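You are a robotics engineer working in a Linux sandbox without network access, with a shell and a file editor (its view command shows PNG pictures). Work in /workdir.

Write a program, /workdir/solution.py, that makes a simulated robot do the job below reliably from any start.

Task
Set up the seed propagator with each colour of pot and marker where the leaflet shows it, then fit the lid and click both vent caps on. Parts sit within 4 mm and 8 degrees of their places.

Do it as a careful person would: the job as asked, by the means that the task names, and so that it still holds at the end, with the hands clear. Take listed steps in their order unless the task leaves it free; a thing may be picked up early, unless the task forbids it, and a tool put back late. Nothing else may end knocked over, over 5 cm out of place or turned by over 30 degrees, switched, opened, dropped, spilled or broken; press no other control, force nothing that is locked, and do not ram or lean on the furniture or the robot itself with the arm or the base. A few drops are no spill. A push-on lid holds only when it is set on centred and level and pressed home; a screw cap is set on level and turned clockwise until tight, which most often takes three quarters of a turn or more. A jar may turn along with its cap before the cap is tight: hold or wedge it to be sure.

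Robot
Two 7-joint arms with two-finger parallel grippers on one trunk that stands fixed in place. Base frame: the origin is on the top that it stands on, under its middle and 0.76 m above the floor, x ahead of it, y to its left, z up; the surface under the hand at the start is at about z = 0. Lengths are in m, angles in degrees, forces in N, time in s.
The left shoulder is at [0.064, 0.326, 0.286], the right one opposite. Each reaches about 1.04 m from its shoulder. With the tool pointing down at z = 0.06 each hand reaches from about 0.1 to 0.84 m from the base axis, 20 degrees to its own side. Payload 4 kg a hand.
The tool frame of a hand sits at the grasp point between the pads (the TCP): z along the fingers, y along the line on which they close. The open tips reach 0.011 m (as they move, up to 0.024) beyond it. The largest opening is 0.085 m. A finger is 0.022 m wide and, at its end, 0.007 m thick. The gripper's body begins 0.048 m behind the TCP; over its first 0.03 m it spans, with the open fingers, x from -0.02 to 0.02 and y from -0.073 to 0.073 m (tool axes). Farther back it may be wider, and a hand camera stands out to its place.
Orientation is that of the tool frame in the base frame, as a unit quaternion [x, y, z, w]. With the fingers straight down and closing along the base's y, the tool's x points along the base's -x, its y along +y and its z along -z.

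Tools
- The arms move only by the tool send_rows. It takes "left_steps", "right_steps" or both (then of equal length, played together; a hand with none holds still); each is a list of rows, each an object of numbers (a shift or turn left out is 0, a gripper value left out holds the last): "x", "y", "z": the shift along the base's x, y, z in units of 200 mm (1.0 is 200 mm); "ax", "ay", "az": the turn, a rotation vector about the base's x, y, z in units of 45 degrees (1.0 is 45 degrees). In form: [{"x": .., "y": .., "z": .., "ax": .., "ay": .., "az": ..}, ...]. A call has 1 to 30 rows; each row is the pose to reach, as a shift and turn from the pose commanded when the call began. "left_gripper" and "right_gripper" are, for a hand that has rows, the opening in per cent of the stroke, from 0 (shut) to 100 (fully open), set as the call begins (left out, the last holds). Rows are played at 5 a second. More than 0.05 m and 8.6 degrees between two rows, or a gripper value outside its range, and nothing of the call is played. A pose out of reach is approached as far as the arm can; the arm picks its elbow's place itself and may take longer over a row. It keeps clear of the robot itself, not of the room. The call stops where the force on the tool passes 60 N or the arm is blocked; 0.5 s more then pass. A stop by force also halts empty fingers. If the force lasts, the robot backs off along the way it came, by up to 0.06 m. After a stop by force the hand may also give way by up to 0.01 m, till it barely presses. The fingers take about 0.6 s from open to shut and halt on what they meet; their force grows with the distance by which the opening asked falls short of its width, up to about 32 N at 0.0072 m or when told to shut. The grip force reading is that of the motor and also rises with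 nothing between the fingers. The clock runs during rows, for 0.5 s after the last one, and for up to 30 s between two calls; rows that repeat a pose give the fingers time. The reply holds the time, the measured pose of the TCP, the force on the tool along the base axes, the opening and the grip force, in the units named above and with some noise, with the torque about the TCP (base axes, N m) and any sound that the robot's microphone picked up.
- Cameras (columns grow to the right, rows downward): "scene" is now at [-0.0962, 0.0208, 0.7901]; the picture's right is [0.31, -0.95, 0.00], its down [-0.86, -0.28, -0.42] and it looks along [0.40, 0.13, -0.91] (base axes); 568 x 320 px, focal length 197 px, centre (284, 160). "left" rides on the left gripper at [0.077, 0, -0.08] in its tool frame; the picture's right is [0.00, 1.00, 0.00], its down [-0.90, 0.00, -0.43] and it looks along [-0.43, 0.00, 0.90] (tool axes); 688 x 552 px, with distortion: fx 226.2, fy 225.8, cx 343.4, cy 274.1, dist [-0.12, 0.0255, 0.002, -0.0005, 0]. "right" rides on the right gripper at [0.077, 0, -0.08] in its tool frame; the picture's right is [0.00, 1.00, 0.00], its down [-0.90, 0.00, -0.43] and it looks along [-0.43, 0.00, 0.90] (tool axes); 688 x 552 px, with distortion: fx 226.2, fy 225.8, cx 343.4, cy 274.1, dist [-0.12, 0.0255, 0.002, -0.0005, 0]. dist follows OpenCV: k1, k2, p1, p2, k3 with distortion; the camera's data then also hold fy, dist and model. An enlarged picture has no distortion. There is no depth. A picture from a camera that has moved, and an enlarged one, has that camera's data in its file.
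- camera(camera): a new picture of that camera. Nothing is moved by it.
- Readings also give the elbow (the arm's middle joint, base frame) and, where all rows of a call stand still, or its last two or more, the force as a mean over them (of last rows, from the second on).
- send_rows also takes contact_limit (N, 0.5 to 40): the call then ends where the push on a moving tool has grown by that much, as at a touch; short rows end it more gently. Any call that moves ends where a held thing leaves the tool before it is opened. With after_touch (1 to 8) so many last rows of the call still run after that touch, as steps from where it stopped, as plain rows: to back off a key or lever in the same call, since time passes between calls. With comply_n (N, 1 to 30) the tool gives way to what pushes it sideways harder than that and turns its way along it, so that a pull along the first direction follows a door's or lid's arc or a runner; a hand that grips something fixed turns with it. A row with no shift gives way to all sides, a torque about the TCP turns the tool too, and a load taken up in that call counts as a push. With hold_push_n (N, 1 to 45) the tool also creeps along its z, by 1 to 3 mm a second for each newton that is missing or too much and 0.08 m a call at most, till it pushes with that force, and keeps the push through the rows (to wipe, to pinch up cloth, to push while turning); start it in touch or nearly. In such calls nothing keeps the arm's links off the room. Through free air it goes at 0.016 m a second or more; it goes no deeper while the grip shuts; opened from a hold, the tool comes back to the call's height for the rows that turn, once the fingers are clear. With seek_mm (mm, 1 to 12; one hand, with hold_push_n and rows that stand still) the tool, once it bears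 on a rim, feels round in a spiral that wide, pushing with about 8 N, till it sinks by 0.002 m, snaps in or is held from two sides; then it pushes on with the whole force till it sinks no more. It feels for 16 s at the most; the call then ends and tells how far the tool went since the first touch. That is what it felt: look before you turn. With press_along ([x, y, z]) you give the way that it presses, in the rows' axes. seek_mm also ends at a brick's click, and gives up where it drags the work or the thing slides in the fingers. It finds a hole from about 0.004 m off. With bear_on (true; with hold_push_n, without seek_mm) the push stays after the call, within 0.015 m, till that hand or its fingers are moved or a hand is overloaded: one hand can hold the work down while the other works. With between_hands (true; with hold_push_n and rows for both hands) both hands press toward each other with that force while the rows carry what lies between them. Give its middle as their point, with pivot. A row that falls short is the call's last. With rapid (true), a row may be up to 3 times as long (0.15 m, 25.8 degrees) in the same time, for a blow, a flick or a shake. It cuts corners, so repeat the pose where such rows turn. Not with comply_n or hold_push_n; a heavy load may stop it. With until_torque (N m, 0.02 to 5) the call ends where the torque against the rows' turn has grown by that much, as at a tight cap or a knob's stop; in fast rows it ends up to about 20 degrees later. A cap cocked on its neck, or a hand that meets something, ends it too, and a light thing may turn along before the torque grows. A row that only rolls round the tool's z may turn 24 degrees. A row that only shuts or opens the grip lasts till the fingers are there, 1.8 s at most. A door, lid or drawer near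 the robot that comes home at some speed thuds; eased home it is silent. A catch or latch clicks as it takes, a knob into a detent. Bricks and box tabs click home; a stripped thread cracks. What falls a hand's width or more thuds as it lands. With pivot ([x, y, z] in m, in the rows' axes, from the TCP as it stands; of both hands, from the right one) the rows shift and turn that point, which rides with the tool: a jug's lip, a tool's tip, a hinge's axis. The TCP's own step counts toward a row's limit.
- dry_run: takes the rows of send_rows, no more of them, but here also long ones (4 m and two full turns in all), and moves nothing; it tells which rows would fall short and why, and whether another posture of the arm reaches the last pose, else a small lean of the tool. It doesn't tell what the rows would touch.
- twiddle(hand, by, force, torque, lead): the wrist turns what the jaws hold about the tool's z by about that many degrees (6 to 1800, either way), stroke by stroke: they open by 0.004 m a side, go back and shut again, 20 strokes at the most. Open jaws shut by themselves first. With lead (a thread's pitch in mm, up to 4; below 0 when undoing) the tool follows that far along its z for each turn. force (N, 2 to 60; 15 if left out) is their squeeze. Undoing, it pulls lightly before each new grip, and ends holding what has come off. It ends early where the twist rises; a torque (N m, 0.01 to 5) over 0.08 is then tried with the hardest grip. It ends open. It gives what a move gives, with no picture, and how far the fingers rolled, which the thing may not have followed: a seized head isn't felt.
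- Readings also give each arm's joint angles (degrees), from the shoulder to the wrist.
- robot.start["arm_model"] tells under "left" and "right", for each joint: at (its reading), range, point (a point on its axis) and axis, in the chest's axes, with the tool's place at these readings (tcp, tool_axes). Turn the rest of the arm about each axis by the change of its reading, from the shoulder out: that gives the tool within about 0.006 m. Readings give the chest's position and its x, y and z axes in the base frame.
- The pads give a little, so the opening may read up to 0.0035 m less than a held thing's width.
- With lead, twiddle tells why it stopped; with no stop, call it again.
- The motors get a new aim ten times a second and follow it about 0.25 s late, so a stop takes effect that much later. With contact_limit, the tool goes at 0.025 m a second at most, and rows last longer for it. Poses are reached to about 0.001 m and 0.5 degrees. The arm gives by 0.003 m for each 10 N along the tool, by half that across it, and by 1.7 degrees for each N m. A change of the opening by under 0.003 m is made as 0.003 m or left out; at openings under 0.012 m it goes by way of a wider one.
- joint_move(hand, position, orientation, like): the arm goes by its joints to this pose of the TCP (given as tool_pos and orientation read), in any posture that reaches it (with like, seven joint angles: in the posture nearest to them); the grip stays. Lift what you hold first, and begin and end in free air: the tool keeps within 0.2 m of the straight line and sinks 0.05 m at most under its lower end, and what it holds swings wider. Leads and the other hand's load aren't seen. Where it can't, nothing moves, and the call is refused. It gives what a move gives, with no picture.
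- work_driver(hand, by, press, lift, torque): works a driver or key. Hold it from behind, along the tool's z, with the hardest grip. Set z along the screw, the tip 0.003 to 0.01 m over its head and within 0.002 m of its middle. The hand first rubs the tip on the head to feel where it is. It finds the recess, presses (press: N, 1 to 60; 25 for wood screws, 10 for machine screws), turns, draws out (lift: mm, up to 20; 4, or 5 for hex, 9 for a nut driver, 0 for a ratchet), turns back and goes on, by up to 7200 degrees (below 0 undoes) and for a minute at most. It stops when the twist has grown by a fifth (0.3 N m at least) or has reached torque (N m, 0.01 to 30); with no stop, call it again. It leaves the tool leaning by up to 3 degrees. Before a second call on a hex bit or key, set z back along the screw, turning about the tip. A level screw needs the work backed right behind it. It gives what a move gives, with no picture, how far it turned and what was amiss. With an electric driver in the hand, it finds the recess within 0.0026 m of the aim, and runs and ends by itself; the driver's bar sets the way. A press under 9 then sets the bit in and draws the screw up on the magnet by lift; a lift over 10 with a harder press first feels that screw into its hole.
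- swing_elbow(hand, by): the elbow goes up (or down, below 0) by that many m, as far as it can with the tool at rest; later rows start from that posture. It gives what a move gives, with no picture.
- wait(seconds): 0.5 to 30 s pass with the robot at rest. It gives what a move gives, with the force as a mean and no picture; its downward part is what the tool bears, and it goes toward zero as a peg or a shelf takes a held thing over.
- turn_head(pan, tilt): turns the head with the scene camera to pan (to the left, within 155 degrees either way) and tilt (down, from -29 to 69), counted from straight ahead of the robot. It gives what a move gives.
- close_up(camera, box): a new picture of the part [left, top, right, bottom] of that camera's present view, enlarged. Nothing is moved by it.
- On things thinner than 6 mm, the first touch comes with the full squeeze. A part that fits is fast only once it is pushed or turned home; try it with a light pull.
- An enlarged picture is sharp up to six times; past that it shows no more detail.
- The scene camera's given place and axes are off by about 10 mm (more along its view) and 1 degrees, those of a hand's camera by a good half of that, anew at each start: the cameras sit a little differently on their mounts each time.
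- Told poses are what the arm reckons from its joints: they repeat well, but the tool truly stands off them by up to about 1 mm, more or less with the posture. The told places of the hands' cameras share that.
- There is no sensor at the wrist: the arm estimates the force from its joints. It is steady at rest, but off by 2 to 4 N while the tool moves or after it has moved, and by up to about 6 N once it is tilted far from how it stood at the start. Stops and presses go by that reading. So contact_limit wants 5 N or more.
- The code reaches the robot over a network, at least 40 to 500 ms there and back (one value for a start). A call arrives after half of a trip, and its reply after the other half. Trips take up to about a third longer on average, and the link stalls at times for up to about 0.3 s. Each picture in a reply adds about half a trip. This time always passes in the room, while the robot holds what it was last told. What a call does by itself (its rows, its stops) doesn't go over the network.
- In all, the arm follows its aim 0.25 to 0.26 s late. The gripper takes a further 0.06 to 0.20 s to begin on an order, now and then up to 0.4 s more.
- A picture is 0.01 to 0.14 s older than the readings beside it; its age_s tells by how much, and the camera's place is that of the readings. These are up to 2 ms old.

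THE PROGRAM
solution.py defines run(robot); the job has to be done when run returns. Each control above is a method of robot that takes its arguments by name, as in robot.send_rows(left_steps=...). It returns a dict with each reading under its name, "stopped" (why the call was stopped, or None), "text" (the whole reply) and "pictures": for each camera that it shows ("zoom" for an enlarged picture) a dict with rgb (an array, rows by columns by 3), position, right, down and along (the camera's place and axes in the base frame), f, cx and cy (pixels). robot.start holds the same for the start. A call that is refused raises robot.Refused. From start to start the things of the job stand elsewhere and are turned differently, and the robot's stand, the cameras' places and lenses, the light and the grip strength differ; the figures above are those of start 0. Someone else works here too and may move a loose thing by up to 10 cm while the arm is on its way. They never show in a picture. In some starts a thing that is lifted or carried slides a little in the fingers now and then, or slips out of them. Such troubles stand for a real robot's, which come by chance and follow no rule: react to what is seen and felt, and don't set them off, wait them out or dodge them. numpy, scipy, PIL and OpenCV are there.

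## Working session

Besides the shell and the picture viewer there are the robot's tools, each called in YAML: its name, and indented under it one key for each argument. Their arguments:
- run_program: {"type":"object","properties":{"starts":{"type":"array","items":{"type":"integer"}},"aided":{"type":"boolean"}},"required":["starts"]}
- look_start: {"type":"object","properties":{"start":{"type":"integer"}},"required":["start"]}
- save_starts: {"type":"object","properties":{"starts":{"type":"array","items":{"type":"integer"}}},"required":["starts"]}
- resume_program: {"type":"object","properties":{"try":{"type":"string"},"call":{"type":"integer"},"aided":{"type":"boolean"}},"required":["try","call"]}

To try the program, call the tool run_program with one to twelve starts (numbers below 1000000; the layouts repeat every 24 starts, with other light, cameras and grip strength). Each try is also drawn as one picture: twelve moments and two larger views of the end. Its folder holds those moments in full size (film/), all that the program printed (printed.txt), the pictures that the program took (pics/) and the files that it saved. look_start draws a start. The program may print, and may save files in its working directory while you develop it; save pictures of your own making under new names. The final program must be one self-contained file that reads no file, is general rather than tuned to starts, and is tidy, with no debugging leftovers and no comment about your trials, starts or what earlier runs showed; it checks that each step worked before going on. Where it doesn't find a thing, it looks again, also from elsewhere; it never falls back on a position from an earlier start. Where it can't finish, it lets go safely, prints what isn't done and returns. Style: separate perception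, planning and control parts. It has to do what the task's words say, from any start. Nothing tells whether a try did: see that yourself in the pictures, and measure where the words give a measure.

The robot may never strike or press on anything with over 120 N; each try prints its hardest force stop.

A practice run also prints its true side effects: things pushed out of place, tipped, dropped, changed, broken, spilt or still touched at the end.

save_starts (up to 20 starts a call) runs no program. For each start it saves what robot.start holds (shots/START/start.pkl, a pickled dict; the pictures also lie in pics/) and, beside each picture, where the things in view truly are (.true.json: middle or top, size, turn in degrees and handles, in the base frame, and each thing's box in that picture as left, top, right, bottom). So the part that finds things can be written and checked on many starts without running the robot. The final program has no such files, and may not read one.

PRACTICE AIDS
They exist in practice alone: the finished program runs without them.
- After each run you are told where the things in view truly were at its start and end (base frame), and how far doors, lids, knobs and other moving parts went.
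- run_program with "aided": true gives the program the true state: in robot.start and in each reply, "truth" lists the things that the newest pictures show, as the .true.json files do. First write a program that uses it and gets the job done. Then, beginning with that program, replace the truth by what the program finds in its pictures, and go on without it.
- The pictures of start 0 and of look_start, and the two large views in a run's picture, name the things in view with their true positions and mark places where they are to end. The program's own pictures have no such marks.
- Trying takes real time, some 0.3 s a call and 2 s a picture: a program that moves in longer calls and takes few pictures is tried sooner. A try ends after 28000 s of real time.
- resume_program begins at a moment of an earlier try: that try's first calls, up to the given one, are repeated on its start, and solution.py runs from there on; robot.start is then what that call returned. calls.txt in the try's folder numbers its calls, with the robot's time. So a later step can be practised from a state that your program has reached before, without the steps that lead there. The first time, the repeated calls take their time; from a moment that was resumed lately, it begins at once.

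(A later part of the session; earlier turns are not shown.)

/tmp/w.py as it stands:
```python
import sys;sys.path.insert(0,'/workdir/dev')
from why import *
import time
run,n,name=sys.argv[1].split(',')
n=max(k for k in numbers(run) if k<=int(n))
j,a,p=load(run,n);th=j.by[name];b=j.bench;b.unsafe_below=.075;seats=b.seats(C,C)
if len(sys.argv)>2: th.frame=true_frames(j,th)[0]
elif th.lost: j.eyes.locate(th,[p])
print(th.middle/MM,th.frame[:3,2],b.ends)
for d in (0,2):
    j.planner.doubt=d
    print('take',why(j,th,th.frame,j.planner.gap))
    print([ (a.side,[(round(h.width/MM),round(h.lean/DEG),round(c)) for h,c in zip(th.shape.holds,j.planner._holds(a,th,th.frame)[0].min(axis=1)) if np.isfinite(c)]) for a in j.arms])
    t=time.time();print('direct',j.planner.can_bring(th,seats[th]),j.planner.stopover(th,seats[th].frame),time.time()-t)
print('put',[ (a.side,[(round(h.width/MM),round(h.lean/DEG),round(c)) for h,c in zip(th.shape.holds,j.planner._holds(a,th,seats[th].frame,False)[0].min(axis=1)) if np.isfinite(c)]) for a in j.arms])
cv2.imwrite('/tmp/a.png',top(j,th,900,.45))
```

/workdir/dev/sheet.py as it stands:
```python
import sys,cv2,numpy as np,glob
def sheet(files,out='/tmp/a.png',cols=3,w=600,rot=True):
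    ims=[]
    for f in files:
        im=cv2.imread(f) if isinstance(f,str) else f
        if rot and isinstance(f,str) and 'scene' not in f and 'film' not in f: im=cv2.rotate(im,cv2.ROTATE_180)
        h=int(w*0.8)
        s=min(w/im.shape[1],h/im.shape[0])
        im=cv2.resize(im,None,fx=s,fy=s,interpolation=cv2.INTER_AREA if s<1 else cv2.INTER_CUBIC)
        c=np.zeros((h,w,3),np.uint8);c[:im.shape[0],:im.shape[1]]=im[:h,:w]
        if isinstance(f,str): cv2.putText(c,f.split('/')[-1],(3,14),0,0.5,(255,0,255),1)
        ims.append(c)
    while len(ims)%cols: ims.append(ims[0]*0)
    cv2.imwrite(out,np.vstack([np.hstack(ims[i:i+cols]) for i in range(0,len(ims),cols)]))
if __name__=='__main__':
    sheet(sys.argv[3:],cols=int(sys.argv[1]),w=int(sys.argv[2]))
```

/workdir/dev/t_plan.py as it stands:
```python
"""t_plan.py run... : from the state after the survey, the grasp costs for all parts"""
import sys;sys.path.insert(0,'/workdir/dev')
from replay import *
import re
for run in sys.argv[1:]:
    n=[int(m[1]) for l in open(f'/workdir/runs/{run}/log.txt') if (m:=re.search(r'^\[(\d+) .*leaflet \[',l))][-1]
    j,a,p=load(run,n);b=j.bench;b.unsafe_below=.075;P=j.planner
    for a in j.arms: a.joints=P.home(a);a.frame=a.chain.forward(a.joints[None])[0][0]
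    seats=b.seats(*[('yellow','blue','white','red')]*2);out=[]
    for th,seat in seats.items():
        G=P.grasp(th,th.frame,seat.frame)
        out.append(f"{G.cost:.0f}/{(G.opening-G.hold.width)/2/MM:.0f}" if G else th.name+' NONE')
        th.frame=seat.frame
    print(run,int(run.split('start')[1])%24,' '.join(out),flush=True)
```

```bash
cd /workdir && time python3 dev/t_plan.py 023_start191; sed -n '/DROP lid/,$p' runs/023_start189/log.txt | cut -c1-170 | head -90; cat dev/w.py; cat dev/pics.py
```

```text
023_start191 23 28/7 49/7 58/7 27/7 43/7 52/7 5/7 47/7 23/7 64/7 51/7
[323 731s 1538r]   DROP lid [241.7 -18.  209.9] 1.36 base [292.5  50.8  16.8]
[325 735s 1543r] ** Trouble: the lid has slipped from the fingers.
[325 735s 1543r] scan [241.7 -17.8   0. ] [ 0.  0. -1.] ['lid']
[332 749s 1583r]   spot lid err [0.1 0.2 0.6] tilt 29.0/29 yaw 38.5/39.0 zooms 1
[332 749s 1583r] take lid to None [ 229.3 -222.4   10.3]
[332 749s 1583r]   grasp None
[332 749s 1583r] ** Trouble: there is no way to get hold of the lid for its place.
[332 749s 1583r] scan [183.1 -38.8   0. ] [ 0.  0. -1.] ['lid']
[336 768s 1605r] scan [183.1 -38.8   0. ] [ 0.4  0.  -0.9] ['lid']
[339 785s 1630r] scan [183.1 -38.8   0. ] [-0.2  0.4 -0.9] ['lid']
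[343 806s 1661r] scan [183.1 -38.8   0. ] [-0.2 -0.4 -0.9] ['lid']
[348 828s 1695r] scan [300. 330.   0.] [ 0.4  0.  -0.9] ['lid']
[353 854s 1727r] scan [300.   0.   0.] [ 0.4  0.  -0.9] ['lid']
[357 875s 1760r] scan [ 300. -330.    0.] [ 0.4  0.  -0.9] ['lid']
[362 905s 1781r] scan [140. 330.   0.] [ 0.4  0.  -0.9] ['lid']
[366 916s 1790r] scan [140.   0.   0.] [ 0.4  0.  -0.9] ['lid']
[370 922s 1813r]   spot lid err [-0.3  0.2  0.8] tilt 29.2/29 yaw 38.8/39.0 zooms 1
[370 922s 1813r] take lid to None [ 229.3 -222.4   10.3]
[370 922s 1813r]   grasp None
[370 922s 1813r] ** Trouble: there is no way to get hold of the lid for its place.
[370 922s 1813r] scan [182.7 -38.8   0. ] [ 0.  0. -1.] ['lid']
[374 943s 1831r] scan [182.7 -38.8   0. ] [ 0.4  0.  -0.9] ['lid']
[378 959s 1857r]   spot lid err [-0.1 -0.2  0.3] tilt 29.0/29 yaw 38.5/39.0 zooms 1
[378 959s 1857r] take lid to None [ 229.3 -222.4   10.3]
[378 959s 1857r]   grasp None
[378 959s 1857r] ** Trouble: there is no way to get hold of the lid for its place.
[378 959s 1857r] scan [182.9 -39.2   0. ] [ 0.  0. -1.] ['lid']
[382 978s 1876r] scan [182.9 -39.2   0. ] [ 0.4  0.  -0.9] ['lid']
[386 994s 1901r]   spot lid err [-0.1  0.1  0.5] tilt 29.1/29 yaw 38.8/39.0 zooms 1
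[386 994s 1901r] take lid to None [ 229.3 -222.4   10.3]
[386 994s 1901r]   grasp None
[386 994s 1901r] ** Trouble: there is no way to get hold of the lid for its place.
[386 994s 1901r] scan [182.9 -38.9   0. ] [ 0.  0. -1.] ['lid']
[389 1011s 1918r] scan [182.9 -38.9   0. ] [ 0.4  0.  -0.9] ['lid']
[392 1027s 1938r] scan [182.9 -38.9   0. ] [-0.2  0.4 -0.9] ['lid']
[398 1052s 1974r]   spot lid err [ 0.1 -0.3  0.3] tilt 29.0/29 yaw 38.5/39.0 zooms 1
[398 1052s 1974r] take lid to None [ 229.3 -222.4   10.3]
[398 1052s 1974r]   grasp None
[398 1052s 1974r] ** Trouble: there is no way to get hold of the lid for its place.
[398 1052s 1974r] scan [183.1 -39.3   0. ] [ 0.  0. -1.] ['lid']
[401 1071s 1987r] scan [183.1 -39.3   0. ] [ 0.4  0.  -0.9] ['lid']
[407 1089s 2020r]   spot lid err [-0.2 -0.3  0.3] tilt 29.1/29 yaw 38.5/39.0 zooms 1
[407 1089s 2020r] take lid to None [ 229.3 -222.4   10.3]
[407 1089s 2021r]   grasp None
[407 1089s 2021r] ** Trouble: there is no way to get hold of the lid for its place.
[407 1089s 2021r] scan [182.8 -39.3   0. ] [ 0.  0. -1.] ['lid']
[411 1109s 2041r] scan [182.8 -39.3   0. ] [ 0.4  0.  -0.9] ['lid']
[414 1122s 2063r] scan [182.8 -39.3   0. ] [-0.2  0.4 -0.9] ['lid']
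[417 1140s 2088r] scan [182.8 -39.3   0. ] [-0.2 -0.4 -0.9] ['lid']
[421 1159s 2114r] scan [300. 330.   0.] [ 0.4  0.  -0.9] ['lid']
[424 1173s 2128r] scan [300.   0.   0.] [ 0.4  0.  -0.9] ['lid']
[427 1180s 2146r] scan [ 300. -330.    0.] [ 0.4  0.  -0.9] ['lid']
[432 1207s 2176r] scan [140. 330.   0.] [ 0.4  0.  -0.9] ['lid']
[436 1220s 2190r] scan [140.   0.   0.] [ 0.4  0.  -0.9] ['lid']
[441 1229s 2216r]   spot lid MISS zooms 1
[441 1229s 2216r] scan [ 140. -330.    0.] [ 0.4  0.  -0.9] ['lid']
[446 1250s 2230r] scan [470. 330.   0.] [ 0.4  0.  -0.9] ['lid']
[450 1259s 2241r] scan [470.   0.   0.] [ 0.4  0.  -0.9] ['lid']
[453 1266s 2250r] scan [ 470. -330.    0.] [ 0.4  0.  -0.9] ['lid']
[457 1280s 2264r] scan [300. 330.   0.] [-0.4  0.  -0.9] ['lid']
[462 1291s 2289r]   spot lid err [ 7.1 -3.9  8.9] tilt 25.5/29 yaw -51.9/39.0 zooms 1
[462 1291s 2289r] take lid to None [ 229.3 -222.4   10.3]
[462 1291s 2290r]   grasp left w16 gap 7.0 cost 99
[467 1308s 2302r]   locate lid False q0.23 t0.10 n488 err [ -2.6 -14.4  18.8] tilt 150.7/29 yaw -52.7/39.0
[467 1308s 2302r] ** Trouble: the lid is not where it was.
[467 1308s 2302r] scan [190.1 -42.9   0. ] [ 0.  0. -1.] ['lid']
[470 1315s 2316r] scan [190.1 -42.9   0. ] [ 0.4  0.  -0.9] ['lid']
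[475 1331s 2346r]   spot lid err [-0.2 -0.2  0.5] tilt 29.2/29 yaw 38.5/39.0 zooms 1
[475 1331s 2346r] take lid to None [ 229.3 -222.4   10.3]
[475 1331s 2346r]   grasp None
[475 1331s 2346r] ** Trouble: there is no way to get hold of the lid for its place.
[475 1331s 2346r] ** Stopped: a step failed again and again.
[478 1347s 2353r] ** Not done: lid, vent cap 1, vent cap 2.
"""w.py run,n,name ...: why there is no hold (true pose as start of the fit if t)"""
import sys;sys.path.insert(0,'/workdir/dev')
from why import *
import time
def state(arg):
    run,n,name=arg.split(',')
    n=max(k for k in numbers(run) if k<=int(n))
    j,a,p=load(run,n);th=j.by[name];b=j.bench;b.unsafe_below=.075;seats=b.seats(C,C)
    if th.lost:
        for m in [k for k in numbers(run) if k<n][::-1]:
            w=load(run,m)[2]
            if j.wide: break
        load(run,n);th.frame=next(f for f in (j.eyes.confirm(th,p,fr,True) for fr in j.eyes.candidates(th,w,True)) if f is not None);th.lost=False
    for a in j.arms: a.joints=j.planner.home(a,0);a.frame=a.chain.forward(a.joints[None])[0][0]
    return j,b,seats,th
if __name__=='__main__':
    ims=[]
    for arg in sys.argv[1:]:
        j,b,seats,th=state(arg)
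        print(arg,th.middle/MM,th.frame[:3,2],j.truth[th.name]['centre'],np.round(b.ends,3))
        j.planner.doubt=0
        print('  take',why(j,th,th.frame,3*MM))
        g=j.planner.grasp(th,th.frame,seats[th].frame);print('  grasp',g and (g.arm.side,round(g.cost),round(g.hold.width/MM),round(g.hold.lean/DEG)))
        ims.append(top(j,th))
    sheet(ims,'/tmp/a.png',5,330)
"""pics.py run n n n ... : the stored pictures side by side"""
import sys,pickle,cv2,numpy as np
sys.path.insert(0,'/workdir/dev')
from sheet import sheet
import glob
run=sys.argv[1]; ims=[]
nums=sorted(int(f[-8:-4]) for f in glob.glob(f'/workdir/runs/{run}/p[0-9]*.pkl'))
for n in sys.argv[2:]:
    n=max(k for k in nums if k<=int(n))
    d=pickle.load(open(f'/workdir/runs/{run}/p{n:04d}.pkl','rb'))
    im=cv2.rotate(cv2.imdecode(d['data']['png'],1)[:,:,::-1].copy(),cv2.ROTATE_180)
    cv2.putText(im,str(n),(10,30),0,1,(0,0,255),2); ims.append(im)
sheet(ims,'/tmp/a.png',min(len(ims),2 if len(ims)<5 else 3),700 if len(ims)<5 else 560)
real	0m25.667s
user	0m22.024s
sys	0m0.362s
```

View /workdir/runs/023_start189/film.png

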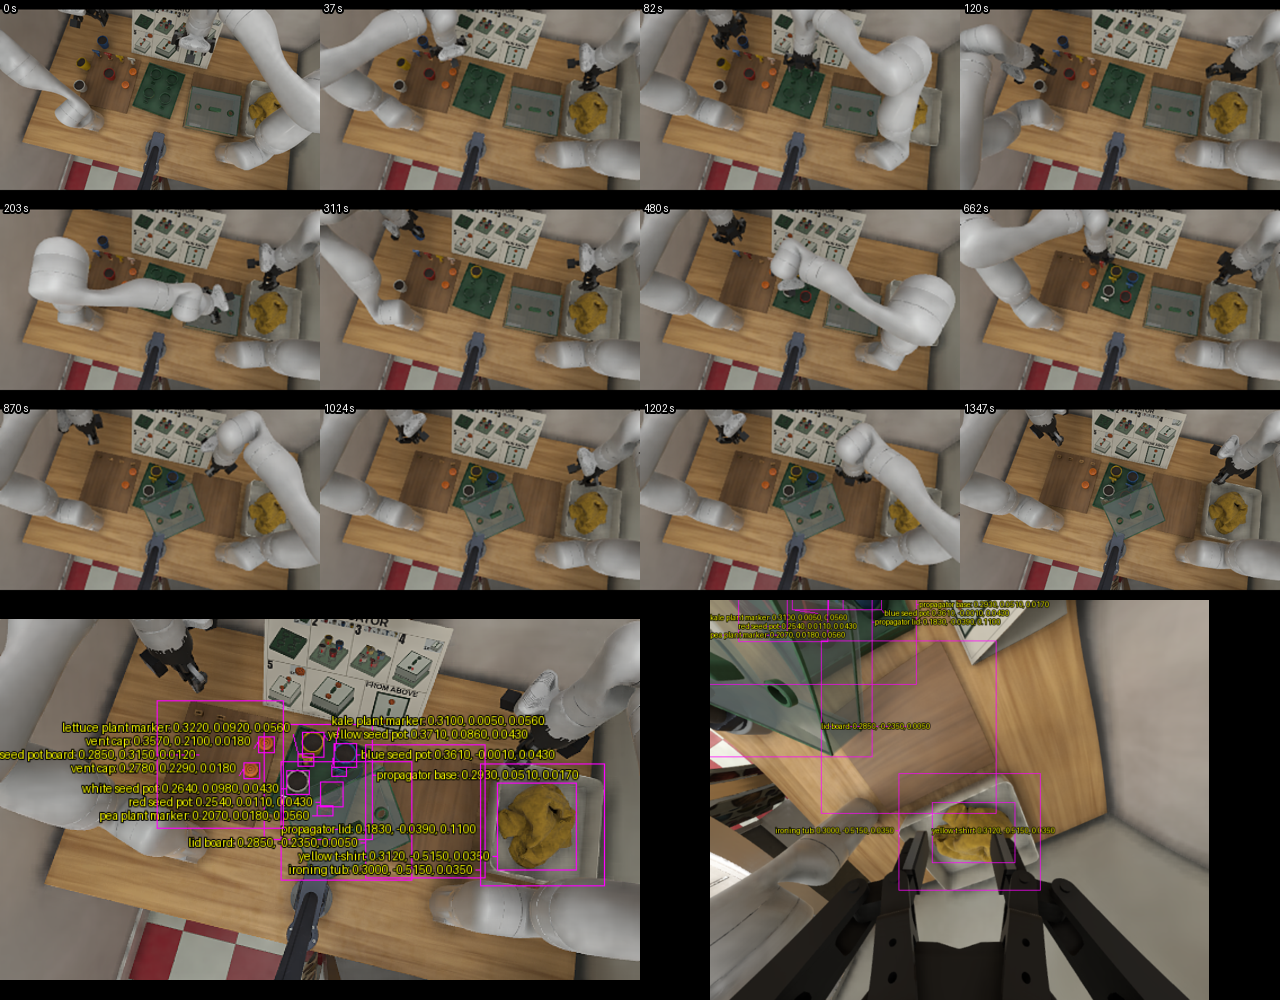

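```bash
cd /workdir && cat src/a_geometry.py src/b_shapes.py
```

```text
"""Sets up a seed propagator as its leaflet shows: pots, markers, lid, vent caps.

Parts of this file: geometry, models of the things, perception, planning, control, the job.
Lengths are in metres. Poses are 4 x 4 matrices in the robot's base frame.
"""
import contextlib
import itertools
from collections import defaultdict, namedtuple
from functools import cached_property, lru_cache

import cv2
import numpy as np
from scipy.optimize import least_squares
from scipy.spatial.transform import Rotation

# ======================================================================================
# Geometry
# ======================================================================================

MM = 0.001
DEG = np.pi / 180
X, Y, Z = np.eye(3)


class Trouble(Exception):
    """A step could not be done, or did not have its effect."""


def unit(v):
    v = np.asarray(v, float)
    return v / np.maximum(np.linalg.norm(v, axis=-1, keepdims=True), 1e-12)


def dots(a, b):
    return np.einsum("...i,...i->...", a, b)


def angle_between(a, b):
    return np.arccos(np.clip(dots(unit(a), unit(b)), -1, 1))


def compass(count):
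    """So many level directions, evenly spread."""
    angles = np.linspace(0, 2 * np.pi, count, endpoint=False)
    return np.c_[np.cos(angles), np.sin(angles), 0 * angles]


def pose(rot=None, pos=(0, 0, 0)):
    out = np.eye(4)
    if rot is not None:
        out[:3, :3] = rot
    out[:3, 3] = pos
    return out


def shift(x=0.0, y=0.0, z=0.0):
    return pose(None, (x, y, z))


def turn(axis, angle):
    return pose(Rotation.from_rotvec(np.multiply(axis, angle)).as_matrix())


def spins(count, share=1.0):
    """So many turns about z, evenly spread over that share of a full turn."""
    return [turn(Z, 2 * np.pi * share * index / count) for index in range(count)]


def inverse(frame):
    return pose(frame[:3, :3].T, -frame[:3, :3].T @ frame[:3, 3])


def move(frame, points):
    """Points carried by a pose, or by each of a stack of poses."""
    if frame.ndim == 3:
        return points @ frame[:, :3, :3].transpose(0, 2, 1) + frame[:, None, :3, 3]
    return np.asarray(points) @ frame[:3, :3].T + frame[:3, 3]


def from_twist(twist):
    """The pose made of a shift (first three numbers) and a rotation vector (last three)."""
    return pose(Rotation.from_rotvec(twist[3:]).as_matrix(), twist[:3])


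def to_twist(frame):
    return np.r_[frame[:3, 3], Rotation.from_matrix(frame[:3, :3]).as_rotvec()]


def aligning(a, b):
    """The smallest turn that takes direction a to direction b."""
    axis = np.cross(unit(a), unit(b))
    if np.linalg.norm(axis) < 1e-9:
        axis = np.cross(a, X if abs(unit(a)[0]) < 0.9 else Y)
    return turn(unit(axis), angle_between(a, b))


def turned_about(frame, rotation, point):
    return shift(*point) @ rotation @ shift(*-np.asarray(point)) @ frame


def raised(frames, rise):
    return shift(z=rise) @ frames


def backed(frames, distance):
    """Tool poses moved upward, but such that what is between the fingers stays midway between them."""
    across, moved = frames[..., :3, 1], np.array(frames)
    moved[..., :3, 3] += distance * unit(Z - across[..., 2:] * across)
    return moved


def tilt_of(frame):
    return angle_between(frame[..., :3, 2], Z)


def squared(frame, about):
    """The pose turned about a point until the axis that is nearest to upright is upright."""
    up = frame[:3, np.argmax(np.abs(frame[2, :3]))]
    return turned_about(frame, aligning(up * np.sign(up[2]), Z), move(frame, about))


def stiffness(shifts, turns):
    """The information matrix of a pose that is known to so many metres and radians."""
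    return np.diag(1 / np.r_[np.broadcast_to(shifts, 3), np.broadcast_to(turns, 3)] ** 2)


def restrained(frame, about, shifts, turns):
    """The same for a thing at this pose, with the shifts and turns counted along the axes of another pose."""
    rot, pos = (inverse(about) @ frame)[:3, :3], (inverse(about) @ frame)[:3, 3]
    carry = np.block([[rot, np.cross(pos, rot.T).T], [0 * rot, rot]])
    return carry.T @ stiffness(shifts, turns) @ carry


class Block:
    """A box with faces along the axes of the thing that it belongs to."""

    def __init__(self, low, high):
        self.middle = np.add(low, high) / 2
        self.half = np.abs(np.subtract(high, low)) / 2

    def distance(self, points):
        out = np.abs(points - self.middle) - self.half
        beyond = np.maximum(out, 0)
        return np.sqrt(dots(beyond, beyond)) + np.minimum(np.maximum(np.maximum(out[..., 0], out[..., 1]), out[..., 2]), 0)

    def cuts(self, starts, spans, shrink):
        """Which of the segments pass through the box, made smaller by shrink."""
        half = np.maximum(self.half - shrink, 1e-4)
        spans = np.where(np.abs(spans) < 1e-12, 1e-12, spans)
        a, b = (self.middle - half - starts) / spans, (self.middle + half - starts) / spans
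        return np.maximum(np.minimum(a, b).max(axis=-1), 0) < np.minimum(np.maximum(a, b).min(axis=-1), 1)

    def corners(self):
        return self.middle + self.half * np.array(list(itertools.product((-1, 1), repeat=3)))

    def surface(self, spacing):
        lines = [np.linspace(-1, 1, int(np.ceil(2 * half / spacing)) + 1) for half in self.half]
        grid = np.array(list(itertools.product(*lines)))
        return self.middle + self.half * grid[np.abs(grid).max(axis=1) == 1]


class Tube:
    """A cylinder along z, hollow if it has a bore."""

    def __init__(self, radius, low, high, bore=0.0, at=(0.0, 0.0)):
        self.middle = np.array([at[0], at[1], (low + high) / 2])
        self.radius, self.bore, self.half = radius, bore, (high - low) / 2

    def distance(self, points):
        rel = points - self.middle
        side, end = np.hypot(rel[..., 0], rel[..., 1]) - self.radius, np.abs(rel[..., 2]) - self.half
        return np.hypot(np.maximum(side, 0), np.maximum(end, 0)) + np.minimum(np.maximum(side, end), 0)

    def cuts(self, starts, spans, shrink):
        """Which of the segments pass through the wall, made smaller by shrink."""
        rel, half = starts - self.middle, max(self.half - shrink, 1e-4)
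        rise = np.where(np.abs(spans[:, 2]) < 1e-12, 1e-12, spans[:, 2])
        a, b = (-half - rel[:, 2]) / rise, (half - rel[:, 2]) / rise
        square = np.maximum(dots(spans[:, :2], spans[:, :2]), 1e-12)
        nearest = -dots(rel[:, :2], spans[:, :2]) / square
        miss = dots(rel[:, :2], rel[:, :2]) - nearest ** 2 * square
        chord = np.sqrt(np.maximum((self.radius - shrink) ** 2 - miss, 0) / square)
        enter = np.maximum(np.maximum(np.minimum(a, b), nearest - chord), 0)
        leave = np.minimum(np.minimum(np.maximum(a, b), nearest + chord), 1)
        widest = miss + square * np.maximum((enter - nearest) ** 2, (leave - nearest) ** 2)
        return (enter < leave) & ((self.bore == 0) | (widest > (self.bore + shrink) ** 2))

    def corners(self):
        ring = self.radius * compass(20)
        return self.middle + np.r_[ring - self.half * Z, ring + self.half * Z]

    def surface(self, spacing):
        ring = self.radius * compass(max(8, int(2 * np.pi * self.radius / spacing)))
        heights = np.linspace(-self.half, self.half, int(np.ceil(2 * self.half / spacing)) + 1)
        return self.middle + np.concatenate([ring + height * Z for height in heights])


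class Body:
    """Solids at a pose: something that hides things or is in the way."""

    def __init__(self, name, frame, solids):
        self.name, self.frame, self.solids = name, frame, solids
        corners = np.concatenate([solid.corners() for solid in solids])
        self.bounds = Block(corners.min(axis=0), corners.max(axis=0))

    def distance(self, points, exact_within=0.05):
        local = move(inverse(self.frame), points)
        found = self.bounds.distance(local)
        near = found < exact_within
        if near.any():
            found[near] = np.min([solid.distance(local[near]) for solid in self.solids], axis=0)
        return found

    def cuts(self, starts, ends, shrink=0.0):
        back = inverse(self.frame)
        starts, ends = np.broadcast_arrays(move(back, starts), move(back, ends))
        found = self.bounds.cuts(starts, ends - starts, min(shrink, 0))
        if found.any():
            starts, ends = starts[found], ends[found]
            found[found] = np.any([solid.cuts(starts, ends - starts, shrink) for solid in self.solids], axis=0)
        return found


def distance_to_line(points, start, end):
    along = np.clip(dots(points - start, end - start) / dots(end - start, end - start), 0, 1)
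    return np.linalg.norm(points - start - along[..., None] * (end - start), axis=-1)


def rod(name, start, end, radius):
    """A round body from one point to another, and its radius beyond both."""
    length = np.linalg.norm(np.subtract(end, start))
    return Body(name, shift(*start) @ aligning(Z, np.subtract(end, start)), [Tube(radius, -radius, length + radius)])


# ======================================================================================
# Models of the things
# ======================================================================================

DARK = 0.3      # brightness of soil and print, as a share of the plastic's
STEP = 2 * MM   # spacing of the points along an edge
BOARD_TOP = 10 * MM


def edge(points, along, first, second, convex=True, bare=False):
    """Points on an edge between two faces, each (normal, way into the face, width, tone).

    A bare edge stands against another colour even where its own thing lies behind it.
    """
    count = len(points)
    fields = dict(point=points, along=np.broadcast_to(along, (count, 3)),
                  convex=np.full(count, convex), bare=np.full(count, bare))
    for index, key in enumerate(("normal", "inward", "width", "tone")):
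        size = (count, 3) if index < 2 else (count,)
        fields[key] = np.stack([np.broadcast_to(face[index], size) for face in (first, second)], axis=1)
    return fields


def sweep(profile, stations, tones=None, bare=()):
    """The edges made by a profile of (outward, up) points that runs with the solid on its left."""
    profile = np.asarray(profile, float)
    runs = np.diff(profile, axis=0)
    tones = tones or [1.0] * len(runs)
    edges = []
    for index in range(1, len(runs)):
        origins, outward = stations(profile[index, 0])
        faces = []
        for side, sign in ((index - 1, -1), (index, 1)):
            out, up = unit(runs[side])
            faces.append((up * outward - out * Z, sign * (out * outward + up * Z), np.hypot(*runs[side]), tones[side]))
        convex = runs[index - 1, 0] * runs[index, 1] > runs[index - 1, 1] * runs[index, 0]
        edges.append(edge(origins + profile[index, 1] * Z, np.cross(Z, outward), *faces, convex, index in bare))
    return edges


def circle(at=(0.0, 0.0), step=STEP):
    def stations(radius):
        outward = compass(max(12, int(2 * np.pi * radius / step)))
        return radius * outward + (at[0], at[1], 0), outward
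    return stations


def rectangle(half_x, half_y, at=(0.0, 0.0), step=3 * STEP, corner=7 * MM):
    def stations(offset):
        origins, outward = [], []
        for way, far, wide in ((X, half_x, half_y), (-X, half_x, half_y), (Y, half_y, half_x), (-Y, half_y, half_x)):
            spots = np.linspace(corner - wide, wide - corner, max(2, int(2 * wide / step)))
            origins.append((far + offset) * way + spots[:, None] * np.cross(Z, way) + (at[0], at[1], 0))
            outward.append(np.tile(way, (len(spots), 1)))
        return np.concatenate(origins), np.concatenate(outward)
    return stations


def plate(outline, half, count, corner):
    """The edges, of so many points each, of a plate that is 2 * half thick along y.

    Its outline runs anticlockwise in x and z.
    """
    corners = np.array([(x, 0, z) for x, z in outline])
    runs = np.roll(corners, -1, axis=0) - corners
    lengths, ways = np.linalg.norm(runs, axis=1), unit(runs)
    normals = np.cross(Y, ways)
    edges = []
    for index, start in enumerate(corners):
        spots = np.linspace(corner, lengths[index] - corner, count)[:, None]
        for side in (Y, -Y):
            edges.append(edge(start + spots * ways[index] + half * side, ways[index],
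                              (side, -normals[index], 0.01, 1.0), (normals[index], -side, 2 * half, 1.0)))
        spots = np.linspace(-half / 2, half / 2, 4)[:, None]
        edges.append(edge(start + spots * Y, Y, (normals[index - 1], -ways[index - 1], lengths[index - 1], 1.0),
                          (normals[index], ways[index], lengths[index], 1.0), ways[index] @ normals[index - 1] < 0))
    return edges


class Shape:
    """What a kind of thing looks like, how much room it takes and how it can be held.

    solids are its coloured parts and hull is all of it. cones are round walls as (radius, z, radius, z),
    soil is a dark face as (radius, z). rests are the ways it is likely to be turned when it is found, slants those
    in which it leans on something, stands those in which it can be set down on a level top, and turns those about
    its z that leave it looking the same. floor is the middle of the range of heights at which it may rest, and
    its true edges lie within the tolerance of the model's.
    """

    def __init__(self, edges, solids, rests, hull=None, cones=(), soil=None, turns=1, holds=(), slants=(),
                 stands=(np.eye(4),), floor=BOARD_TOP / 2, tolerance=0.45 * MM):
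        self.edges = {key: np.concatenate([part[key] for part in edges]) for key in edges[0]}
        self.solids, self.hull, self.cones, self.soil, self.holds = solids, hull or solids, cones, soil, holds
        self.turns, self.round, self.floor, self.tolerance = spins(turns), turns > 2, floor, tolerance
        self.corners = np.concatenate([solid.corners() for solid in self.hull])
        self.middle = (self.corners.min(axis=0) + self.corners.max(axis=0)) / 2
        self.reach = np.linalg.norm(self.corners - self.middle, axis=1).max()
        self.surface = np.concatenate([solid.surface(self.reach / 4) for solid in self.hull])
        self.rests, self.slants, self.stands = ([self.resting(way) for way in ways] for ways in (rests, slants, stands))

    def resting(self, rotation):
        """The pose so turned, with the middle above the origin and the lowest point at z = 0."""
        middle = move(rotation, self.middle)
        return shift(-middle[0], -middle[1], -move(rotation, self.corners)[:, 2].min()) @ rotation
```

```bash
cd /workdir && cat src/c_things.py; sed -n 205,250p src/g_planning.py; cat dev/why.py; python3 dev/w.py 023_start189,332,lid
```

```text
DOWN = pose(np.diag([-1.0, 1.0, -1.0]))
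ACROSS = turn(Z, 90 * DEG)
ENDWAYS = pose(np.transpose([Y, Z, X]))
WIDEST = 85 * MM
PAD_HALF = 11 * MM


def tip_reach(opening):
    """How far the finger tips reach beyond the tool's point; the fingers swing on 57 mm links."""
    return min(np.sqrt(57.2 ** 2 - (opening / MM / 2 - 4.9) ** 2) - 32, 24.5) * MM


def pads(opening):
    half, tip = opening / 2, tip_reach(opening)
    layers = ((PAD_HALF, 0, 0.0075, tip), (0.007, 0.0075, 0.012, tip - 0.007))     # the pad, and the rib behind it
    return [Block((-wide, side * (half + inner), tip - 0.044), (wide, side * (half + outer), end))
            for wide, inner, outer, end in layers for side in (-1, 1)]


def knuckles(opening):
    half, tip = opening / 2, tip_reach(opening)
    links = [Block((-0.0195, side * max(half - 0.005, 0), tip - 0.07), (0.0195, side * (half + 0.031), tip - 0.044))
             for side in (-1, 1)]
    wide = max(half + 0.031, 0.063)
    return links + [Block((-0.02, -0.04, -0.08), (0.02, 0.04, -0.048)), Block((-0.02, -wide, -0.11), (0.02, wide, -0.06))]


HOUSING = [Block((-0.056, -0.038, -0.145), (0.04, 0.038, -0.078)), Block((-0.045, -0.045, -0.18), (0.09, 0.045, -0.14))]
CAMERA_CASE = Block((0.04, -0.023, -0.118), (0.1, 0.023, -0.072))
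MAST = Body("mast", np.eye(4), [Tube(0.047, 0, 0.09), Block((-0.11, -0.03, 0.06), (0.06, 0.03, 0.105)),
                                Block((-0.2, -0.03, 0.1), (0.025, 0.03, 0.7))])


class Hold:
    """A way to hold a thing: the tool's pose in the thing's frame, and the width between the pads.

    The fingers lean by so much from the thing's z. The pinch is where they cross it: at that height, so far inset
    from their tips and aside of their middle. A grazing hold has only a corner of each pad on a flat thing that lies.
    """

    def __init__(self, width, height, lean, inset=10 * MM, facing=np.eye(4), aside=0.0):
        self.width, self.narrowest, self.lean, self.grazing = width, 0.88 * width - MM, lean, inset < 0
        self.pinch = shift(x=aside, z=tip_reach(width) - inset)
        self.frame = shift(z=height) @ facing @ turn(Y, -lean) @ DOWN @ inverse(self.pinch)
        self.cost = 0.25 * abs(lean) / DEG + 10 * (inset < 10 * MM)

    @classmethod
    def up_to(cls, width, limit, lean, facing=np.eye(4)):
        """The hold in which the pads come along the thing's z as far as the given height."""
        ahead = 10 * MM * np.cos(lean) + PAD_HALF * abs(np.sin(lean)) * np.sign(np.cos(lean))
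        return cls(width, limit + ahead, lean, facing=facing)

    @classmethod
    def by_corner(cls, width, height, lean, facing):
        return cls(width, height, lean, -3 * MM, facing, -PAD_HALF * np.sign(np.round(np.sin(2 * lean), 3)))


def leans(most, least=0):
    return [angle * DEG for angle in range(-most, most + 1, 15) if abs(angle) >= least]


def tipped(angle, count):
    return [spin @ turn(Y, angle * DEG) for spin in spins(count)]


def pot_shape():
    foot, wall, collar, bore, heel, neck, top, soil = np.array([23, 26.2, 28, 24.4, 2, 42, 54, 48]) * MM
    profile = [(0, 0), (foot - MM, 0), (foot, heel), (wall, neck), (collar, neck), (collar, top), (bore, top), (bore, soil)]
    heights = np.linspace(heel, neck, 4)
    solids = [Tube(radius, low, high) for radius, low, high in zip(np.linspace(foot, wall, 4), heights, heights[1:])]
    holds = [Hold(2 * collar, (neck + top) / 2, lean, inset=17 * MM) for lean in leans(90)]
    holds += [Hold(2 * collar, (neck + top) / 2, lean, inset=7 * MM) for lean in leans(90, 75)]
    holds += [Hold(51 * MM, 24 * MM, lean, inset=8 * MM) for lean in leans(135, 90)]
    holds += [Hold(top, top / 2, 90 * DEG, inset=6 * MM, facing=ENDWAYS)]
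    return Shape(sweep(profile, circle(), bare=(6,)), solids + [Tube(foot - MM, 0, heel), Tube(collar, neck, top, bore)],
                 rests=[np.eye(4)] + tipped(17, 8) + tipped(83, 16) + tipped(180, 1), stands=[np.eye(4)] + tipped(83, 8),
                 slants=tipped(38, 12) + tipped(60, 16) + tipped(108, 16) + tipped(135, 12) + tipped(160, 8),
                 cones=[(foot, heel, wall, neck), (collar, neck, collar, top)], soil=(bore, soil), turns=24, holds=holds)


def cap_shape():
    radius, bore, depth, wall, top = np.array([19, 15, 11, 14.6, 16.2]) * MM
    profile = [(0, depth), (bore, depth), (bore, 0), (radius, 0), (radius, wall)]
    profile += [(ring * MM, top) for ring in (14.1, 12.1, 10.4, 5.5, 3.9, 0)]
    holds = [Hold.up_to(2 * radius, 3 * MM, lean) for lean in leans(45)]
    holds += [Hold.up_to(2 * radius, top - 4 * MM, lean) for lean in leans(180, 135)]
    holds += [Hold(2 * radius, wall / 2, lean) for lean in leans(90, 90)]
    stands = [np.eye(4)] + tipped(90, 8) + tipped(180, 1)
    return Shape(sweep(profile, circle(step=1.5 * MM), [1] * 6 + [DARK, 1, DARK, 1]),
                 [Tube(radius, 0, wall, bore), Tube(radius, depth, wall)], hull=[Tube(radius, 0, top)],
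                 rests=stands + tipped(25, 8), slants=tipped(55, 8) + tipped(125, 8) + tipped(155, 8), stands=stands,
                 cones=[(radius, 0, radius, wall)], turns=24, holds=holds)


def marker_shape():
    """It is held by its edges, so that the hand's camera faces it."""
    tip, taper, stem, label, neck, top, half = np.array([4, 3, 6, 19, 56, 80, 1.4]) * MM
    side = [(tip, 0), (stem, taper), (stem, neck), (label, neck), (label, top)]
    outline = side + [(-x, z) for x, z in reversed(side)]
    solids = [Block((-stem, -half, 0), (stem, half, neck + MM)), Block((-label, -half, neck), (label, half, top))]
    holds = [Hold.up_to(2 * label, neck + 3 * MM, lean, ACROSS) for lean in leans(45)]
    holds += [Hold.by_corner(2 * x, z * MM, lean, ACROSS)
              for x, z in ((label, 73), (stem, 38), (stem, 14)) for lean in leans(135, 45 if x == stem else 30)]
    holds += [Hold.by_corner(top - neck, (neck + top) / 2, sign * lean * DEG, shift(x=x * MM) @ ENDWAYS)
              for lean, x in ((60, 13), (90, 19), (120, 13)) for sign in (-1, 1)]
    holds += [Hold(2 * stem, 25 * MM, lean * DEG, facing=ACROSS) for lean in (-90, 90, 180)]
    lying = turn(X, 90 * DEG)
    return Shape(plate(outline, half, 14, MM), solids, rests=spins(12, 0.5) + [spin @ lying for spin in spins(24)],
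                 slants=[spin @ turn(X, angle * DEG) for angle in (35, 65, 115, 140) for spin in spins(24)],
                 stands=[spin @ lying for spin in spins(8)], turns=2, holds=holds)


def fence(half_x, half_y, width, low, high):
    """Four walls round a rectangle."""
    return [wall for side in (-1, 1) for wall in (
        Block((side * half_x, -half_y, low), (side * (half_x - width), half_y, high)),
        Block((-half_x, side * half_y, low), (half_x, side * (half_y - width), high)))]


LID_TOP = 101.4 * MM
NECKS = [(0.0, 75 * MM), (0.0, -75 * MM)]


def lid_shape():
    half_x, half_y, rail, under, over = np.array([95, 118, 3.5, 97.6, 101.1]) * MM
    outer, inner, neck, chamfer = np.array([14.9, 10.4, 112, 1.5]) * MM
    grip_x, grip_y, grip_top = np.array([7.8, 25.6, 126.4]) * MM
    edges = sweep([(-rail, under), (0, under), (0, over), (-rail, over), (-rail, over - MM)], rectangle(half_x, half_y))
    edges += sweep([(-grip_x, LID_TOP), (-chamfer, LID_TOP), (0, LID_TOP + chamfer), (0, grip_top - chamfer),
                    (-chamfer, grip_top), (-grip_x, grip_top)], rectangle(grip_x, grip_y, step=STEP, corner=2.5 * MM))
    raised = [Block((-grip_x, -grip_y, LID_TOP + chamfer), (grip_x, grip_y, grip_top - chamfer)),
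              Block((chamfer - grip_x, chamfer - grip_y, LID_TOP), (grip_x - chamfer, grip_y - chamfer, grip_top))]
    for at in NECKS:
        edges += sweep([(inner, LID_TOP), (outer, LID_TOP), (outer, neck - chamfer), (outer - chamfer, neck),
                        (inner, neck), (inner, LID_TOP), (outer, LID_TOP)], circle(at))
        raised += [Tube(outer, LID_TOP, neck - chamfer, inner, at), Tube(outer - chamfer, LID_TOP, neck, inner, at)]
    return Shape(edges, raised + fence(half_x, half_y, rail, under, over), rests=spins(36, 0.5), turns=2,
                 slants=[spin @ turn(axis, angle * DEG) for angle in (14, 28, 42, 90) for axis in compass(4) for spin in spins(15, 0.5)],
                 hull=raised + [Block((-half_x, -half_y, 0), (half_x, half_y, LID_TOP))],
                 holds=[Hold.up_to(2 * grip_x, LID_TOP + 4 * MM, lean, ACROSS) for lean in leans(45)])


FLOOR = 16.4 * MM
RINGS = [(side * 44 * MM, row * MM) for row in (74, -34) for side in (-1, 1)]
SLOTS = [(side * 44 * MM, row * MM) for row in (25, -83) for side in (-1, 1)]


def base_shape():
    """x runs to the base's right and y to its back; each slot lies in front of its ring."""
    half_x, half_y, rim, rim_top, rim_chamfer = np.array([101.5, 124.5, 5.3, 26.9, 2.9]) * MM
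    outer, inner, ring_top, chamfer = np.array([29.25, 24.4, 34, 2]) * MM
    slot_x, slot_y, slot_top = np.array([10.5, 6, 31.8]) * MM
    edges = sweep([(-rim, 0), (0, 0), (0, rim_top), (rim_chamfer - rim, rim_top), (-rim, rim_top - rim_chamfer),
                   (-rim, FLOOR), (-2 * rim, FLOOR)], rectangle(half_x, half_y))
    solids = [Block((-half_x, -half_y, 0), (half_x, half_y, FLOOR))] + fence(half_x, half_y, rim - MM, 0, rim_top)
    for at in RINGS:
        edges += sweep([(outer + rim, FLOOR), (outer, FLOOR), (outer, ring_top), (inner + chamfer, ring_top),
                        (inner, ring_top - chamfer), (inner, FLOOR), (inner - rim, FLOOR)], circle(at, 2 * STEP))
        solids += [Tube(outer, FLOOR, ring_top - chamfer, inner, at), Tube(outer, FLOOR, ring_top, inner + chamfer, at)]
    for x, y in SLOTS:
        edges += sweep([(rim, FLOOR), (0, FLOOR), (0, slot_top), (-chamfer, slot_top)],
                       rectangle(slot_x, slot_y, (x, y), STEP, MM))
        solids.append(Block((x - slot_x, y - slot_y, FLOOR), (x + slot_x, y + slot_y, slot_top)))
    return Shape(edges, solids, rests=spins(48), tolerance=0.7 * MM)


def board_shape():
    half_x, half_y = 0.13, 0.15
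    return Shape(sweep([(-0.01, 0), (0, 0), (0, BOARD_TOP), (-0.01, BOARD_TOP)], rectangle(half_x, half_y)),
                 [Block((-half_x, -half_y, 0), (half_x, half_y, BOARD_TOP))], rests=spins(24, 0.5), turns=2, floor=0,
                 tolerance=2.5 * MM)


def leaflet_shape():
    """x runs to the reader's right and z up the page. Only its lowest part stands out against the bench."""
    half, height, low, thick = 0.21, 0.297, 0.1, MM
    edges = plate([(-half, 0), (half, 0), (half, low), (-half, low)], thick, 40, 2 * MM)
    return Shape([part for part in edges if part["point"][:, 2].min() < low - MM], [Block((-half, -thick, 0), (half, thick, low))],
                 rests=[turn(Z, yaw * DEG) @ turn(X, -27 * DEG) for yaw in range(-110, -69, 4)],
                 hull=[Block((-half, -thick, 0), (half, thick, height))], floor=MM)


POT, CAP, MARKER, LID = pot_shape(), cap_shape(), marker_shape(), lid_shape()
BASE, BOARD, LEAFLET = base_shape(), board_shape(), leaflet_shape()
CAP_OVER = turned_about(np.eye(4), turn(X, np.pi), CAP.solids[0].middle)
HOLDER = Block((-0.011, -0.0065, 0), (0.011, 0.0065, 0.014))
PERCHES = (0.035, 0.07, 0.115)  # heights at which a fallen part may be caught: by the rings, the pots, the lid
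COLOURS = ("red", "white", "blue", "yellow")
BENCH_DEPTH, BENCH_LENGTH = 0.665, 1.29


class Thing:
    """One thing. Its frame is None until it is found; it rides along with its carrier, a hand or another thing."""

    def __init__(self, name, shape, colour):
        self.name, self.shape, self.colour = name, shape, colour
        self.carrier = self.local = None
        self.lost, self.fallen = True, False

    @property
    def frame(self):
        return self.local if self.carrier is None else self.carrier.frame @ self.local

    @frame.setter
    def frame(self, frame):
        self.local = frame if self.carrier is None else inverse(self.carrier.frame) @ frame

    def ride_on(self, carrier):
        frame, self.carrier = self.frame, carrier
        self.frame = frame

    @property
    def middle(self):
        return move(self.frame, self.shape.middle)

    @property
    def corners(self):
        return move(self.frame, self.shape.corners)

    def body(self, frame=None):
        return Body(self.name, self.frame if frame is None else frame, self.shape.hull)


class Seat:
    """A place for a part: its pose on its host (or on the bench), and how far above that the two first meet."""

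    def __init__(self, host, local, entry=0.0):
        self.host, self.local, self.entry = host, local, entry

    @property
    def frame(self):
        return self.local if self.host is None else self.host.frame @ self.local


class Bench:
    """What is known of the bench, the things on it and the room round it."""

    def __init__(self):
        self.base, self.lid = Thing("base", BASE, "green"), Thing("lid", LID, "green")
        self.leaflet = Thing("leaflet", LEAFLET, "white")
        self.boards = [Thing(f"board {number}", BOARD, "board") for number in (1, 2)]
        self.pots = {colour: Thing(f"{colour} pot", POT, colour) for colour in COLOURS}
        self.markers = {colour: Thing(f"{colour} marker", MARKER, colour) for colour in COLOURS}
        self.caps = [Thing(f"vent cap {number}", CAP, "orange") for number in (1, 2)]
        self.contents = [*self.pots.values(), *self.markers.values()]
        self.parts = [*self.contents, self.lid, *self.caps]
        self.things = [self.base, self.lid, self.leaflet, *self.contents, *self.caps, *self.boards]
        self.holders = []
        self.ends = (-0.6, 0.5)     # to the right and left; the nearest that they can be, until they are seen
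        self.unsafe_below = 0.14    # what has not been seen may be as high as the lid

    def bodies(self, without=()):
        return [thing.body() for thing in self.things if thing.frame is not None and thing not in without] + self.holders

    def beyond_boards(self, points):
        """How far each point lies outside the nearest board, seen from above; negative over a board."""
        return np.min([(np.abs(move(inverse(board.frame), points)) - BOARD.corners.max(axis=0))[:, :2].max(axis=1)
                       for board in self.boards if board.frame is not None] + [np.ones(len(points))], axis=0)

    def unsunk(self, shape, frame):
        """The pose raised by as much as it has a thing sunk into the top or a board."""
        corners = move(frame, shape.corners)
        depths = BOARD_TOP * (self.beyond_boards(corners) < -4 * MM) - corners[:, 2]
        return raised(frame, np.clip(depths.max(), 0, 5 * MM))

    def seats(self, pots, markers):
        """Each part's seat, in the order of the work, given the colours that go into the rings and slots."""
        seats = {self.pots[colour]: Seat(self.base, shift(*at, FLOOR), 18 * MM) for colour, at in zip(pots, RINGS)}
        seats.update({self.markers[colour]: Seat(self.base, shift(*at, FLOOR), 15.5 * MM) for colour, at in zip(markers, SLOTS)})
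        seats[self.lid] = Seat(self.base, shift(z=FLOOR), 10.5 * MM)
        seats.update({cap: Seat(self.lid, shift(*at, LID_TOP), 10.5 * MM) for cap, at in zip(self.caps, NECKS)})
        return seats

    def room(self):
        """The top, the walls at its ends and back, and the space taken by what hangs on them."""
        loose = [part.corners[:, 1] for part in self.parts if part.frame is not None and part.carrier is None]
        taken = np.clip(np.concatenate([self.ends, *loose]), self.ends[0] - 0.04, self.ends[1] + 0.04)
        right, left = taken.min(), taken.max()
        spaces = {"top": ((-1, -2, -1), (2, 2, 0)), "back wall": ((BENCH_DEPTH, -2, 0), (2, 2, 2)),
                  "left wall": ((-1, left, 0), (2, 2, 2)), "right wall": ((-1, -2, 0), (2, right, 2)),
                  "drawers": ((0.52, -2, 0.31), (2, 2, 2)), "shelf": ((0.46, -2, 0.83), (2, 2, 2)),
                  "blackboard": ((-1, left - 0.035, 0.42), (2, 2, 2)), "rack": ((-1, -2, 0.2), (-0.01, -0.39, 2)),
                  "cabinet": ((0.24, -2, 0.52), (2, right + 0.175, 2))}
        if self.leaflet.frame is None:
            spaces["back of the bench"] = ((0.45, -2, 0), (2, 2, 0.22))
        return [MAST] + [Body(name, np.eye(4), [Block(*corners)]) for name, corners in spaces.items()]
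        return self.bench.room() + self.bench.bodies([*without, arm.load, *riders]) + other.bodies(posture)

    def airspace(self, arm, without=(), now=False):
        """The obstacles for a hand that is on its way or looks about."""
        low_air = Body("low air", np.eye(4), [Block((-1, -2, -1), (2, 2, self.bench.unsafe_below))])
        return self.obstacles(arm, without, now) + [low_air]

    def route(self, arm, goal):
        """Postures to go through, one after the other, that take the arm to the goal clear of everything."""
        ends, bodies = np.array([arm.joints, goal]), self.airspace(arm, now=True)
        load = None if arm.load is None else move(arm.load.local, arm.load.shape.surface)
        need = np.minimum(clearances(arm.chain, ends, bodies, [arm.opening], load).min(axis=1) - 3 * MM, TRANSIT)
        highest = max(arm.chain.forward(ends)[0][:, 2, 2].max(), 0) + LEVEL

        def clear(*path):
            samples = [np.linspace(a, b, int(np.abs(b - a).max() / (2.5 * DEG)) + 3) for a, b in zip(path, path[1:])]
            samples = np.concatenate(samples)
            return (arm.chain.forward(samples)[0][:, 2, 2].max() <= highest
                    and np.all(clearances(arm.chain, samples, bodies, [arm.opening], load).min(axis=1) >= need))

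        if clear(*ends):
            return [goal]
        for rise in (0.03, 0.06, 0.1, 0.15):
            joints, reached = arm.chain.solve(raised(arm.chain.forward(ends)[0], rise), ends)
            for detour in (joints[:1], joints[1:], joints) if reached.all() else ():
                if clear(ends[0], *detour, goal):
                    return [*detour, goal]
        corners = np.array([*ends, self.home(arm, goal[6])])
        spread = np.array([30, 20, 0, 25, 40, 30, 50]) * DEG
        limits = (np.maximum(corners.min(axis=0) - spread, arm.chain.low + 3 * DEG),
                  np.minimum(corners.max(axis=0) + spread, arm.chain.high - 3 * DEG))
        path = grow_trees(ends, lambda: self.chance.uniform(*limits), clear)
        if path is None:
            raise Trouble(f"no clear way for the {arm.side} arm")
        return straightened(path, clear)

    def rate(self, arm, frames, openings, bodies, rise):
        """The cost of working at each tool pose, coming from above and leaving upward by so much.

        Returns the costs, endless where it cannot be done, and the postures when backed off and when raised.
        """
        costs = np.where((frames[:, 2, 2] < -0.2) & (np.abs(frames[:, 2, 1]) < 0.55), 0.3 * (np.pi - tilt_of(frames)) / DEG, np.inf)
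        (tight, overdrawn, strain), postures = np.outer((0.015, 0, 0), np.ones(len(frames))), [arm.chain.guess(frames)]
        flat = np.array([body.name == "top" or body.name.startswith("board") for body in bodies] + [False])
        for station in (frames, backed(frames, BACK_OFF / 3), backed(frames, BACK_OFF), raised(frames, rise)):
            live = np.flatnonzero(np.isfinite(costs))
"""why.py kind i,i,..: why the holds of t_drop cases fail, with a top view"""
import sys;sys.path.insert(0,'/workdir/dev')
from t_drop import *
from sheet import sheet
def why(j,th,frame,gap,extra=(),most=4):
    sh=th.shape;best=[]
    for arm in j.arms:
        bodies=j.planner.obstacles(arm,[th])+list(extra);names=[x.name for x in bodies]+['self']
        for h in sh.holds:
            T=frame@np.array(sh.turns)@h.frame;T=T[(T[:,2,2]<-.2)&(abs(T[:,2,1])<.55)]
            if not len(T): continue
            q,ok=arm.chain.solve(T)
            for k in np.flatnonzero(ok):
                worst=(1,'')
                for i,S in enumerate((T[k:k+1],backed(T[k:k+1],BACK_OFF),raised(T[k:k+1],rise_to_carry(sh,frame)))):
                    q2,ok2=arm.chain.solve(S,q[k:k+1]);room=clearances(arm.chain,q2,bodies,[h.width,h.width+2*gap])[:,0]
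                    worst=min(worst,(-.5,f'ik{i}') if not ok2[0] else (-.4,f'jump{i}') if np.abs(q2-q[k]).max()>45*DEG else (room.min(),f"{i}:{names[room.argmin()]}"))
                best.append((round(worst[0]/MM),f"{arm.side[0]} w{h.width/MM:.0f} l{h.lean/DEG:.0f} {worst[1]}"))
    return sorted(best,reverse=True)[:most]
def top(j,th,s=1100,half=.2):
    im=np.full((int(2*half*s),)*2+(3,),255,np.uint8);c=th.middle
    COL=dict(red=(0,0,220),white=(170,170,170),blue=(220,80,0),yellow=(0,200,230),orange=(0,120,255),green=(80,160,0),board=(170,200,220))
    px=lambda P:np.c_[(c[1]-P[:,1]+half)*s,(c[0]-P[:,0]+half)*s].astype(np.int32)
    for t in j.bench.boards+[t for t in j.bench.things if t not in j.bench.boards]:
        if t.frame is not None:
            for so in t.shape.hull: (cv2.fillConvexPoly if t.shape.reach<.1 or t.shape is BOARD else lambda a,b,c:cv2.polylines(a,[b],True,c))(im,cv2.convexHull(px(move(t.frame,so.corners()))),COL[t.colour])
    for p in [(0,0,0)]+[a.chain.shoulder for a in j.arms]: cv2.circle(im,tuple(px(np.array([p]))[0].tolist()),int(.047*s),(0,0,0),-1)
    return im
if __name__=='__main__':
    ims=[]
    for i in sys.argv[2].split(','):
        j,b,seats,th=case(sys.argv[1],int(i));print(i,th.middle/MM,why(j,th,*((seats[th].frame,PUT_GAP) if len(sys.argv)>3 else (th.frame,3*MM))));ims.append(top(j,th))
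    sheet(ims,'/tmp/a.png',5,330)
023_start189,332,lid [183.1 -38.8 110.6] [-0.4 -0.3  0.9] [0.183, -0.039, 0.11] [-0.6  0.6]
  take [(-17, 'l w16 l15 1:mast'), (-17, 'l w16 l-15 1:mast'), (-31, 'r w16 l15 1:mast'), (-57, 'l w16 l0 1:mast')]
  grasp None
```

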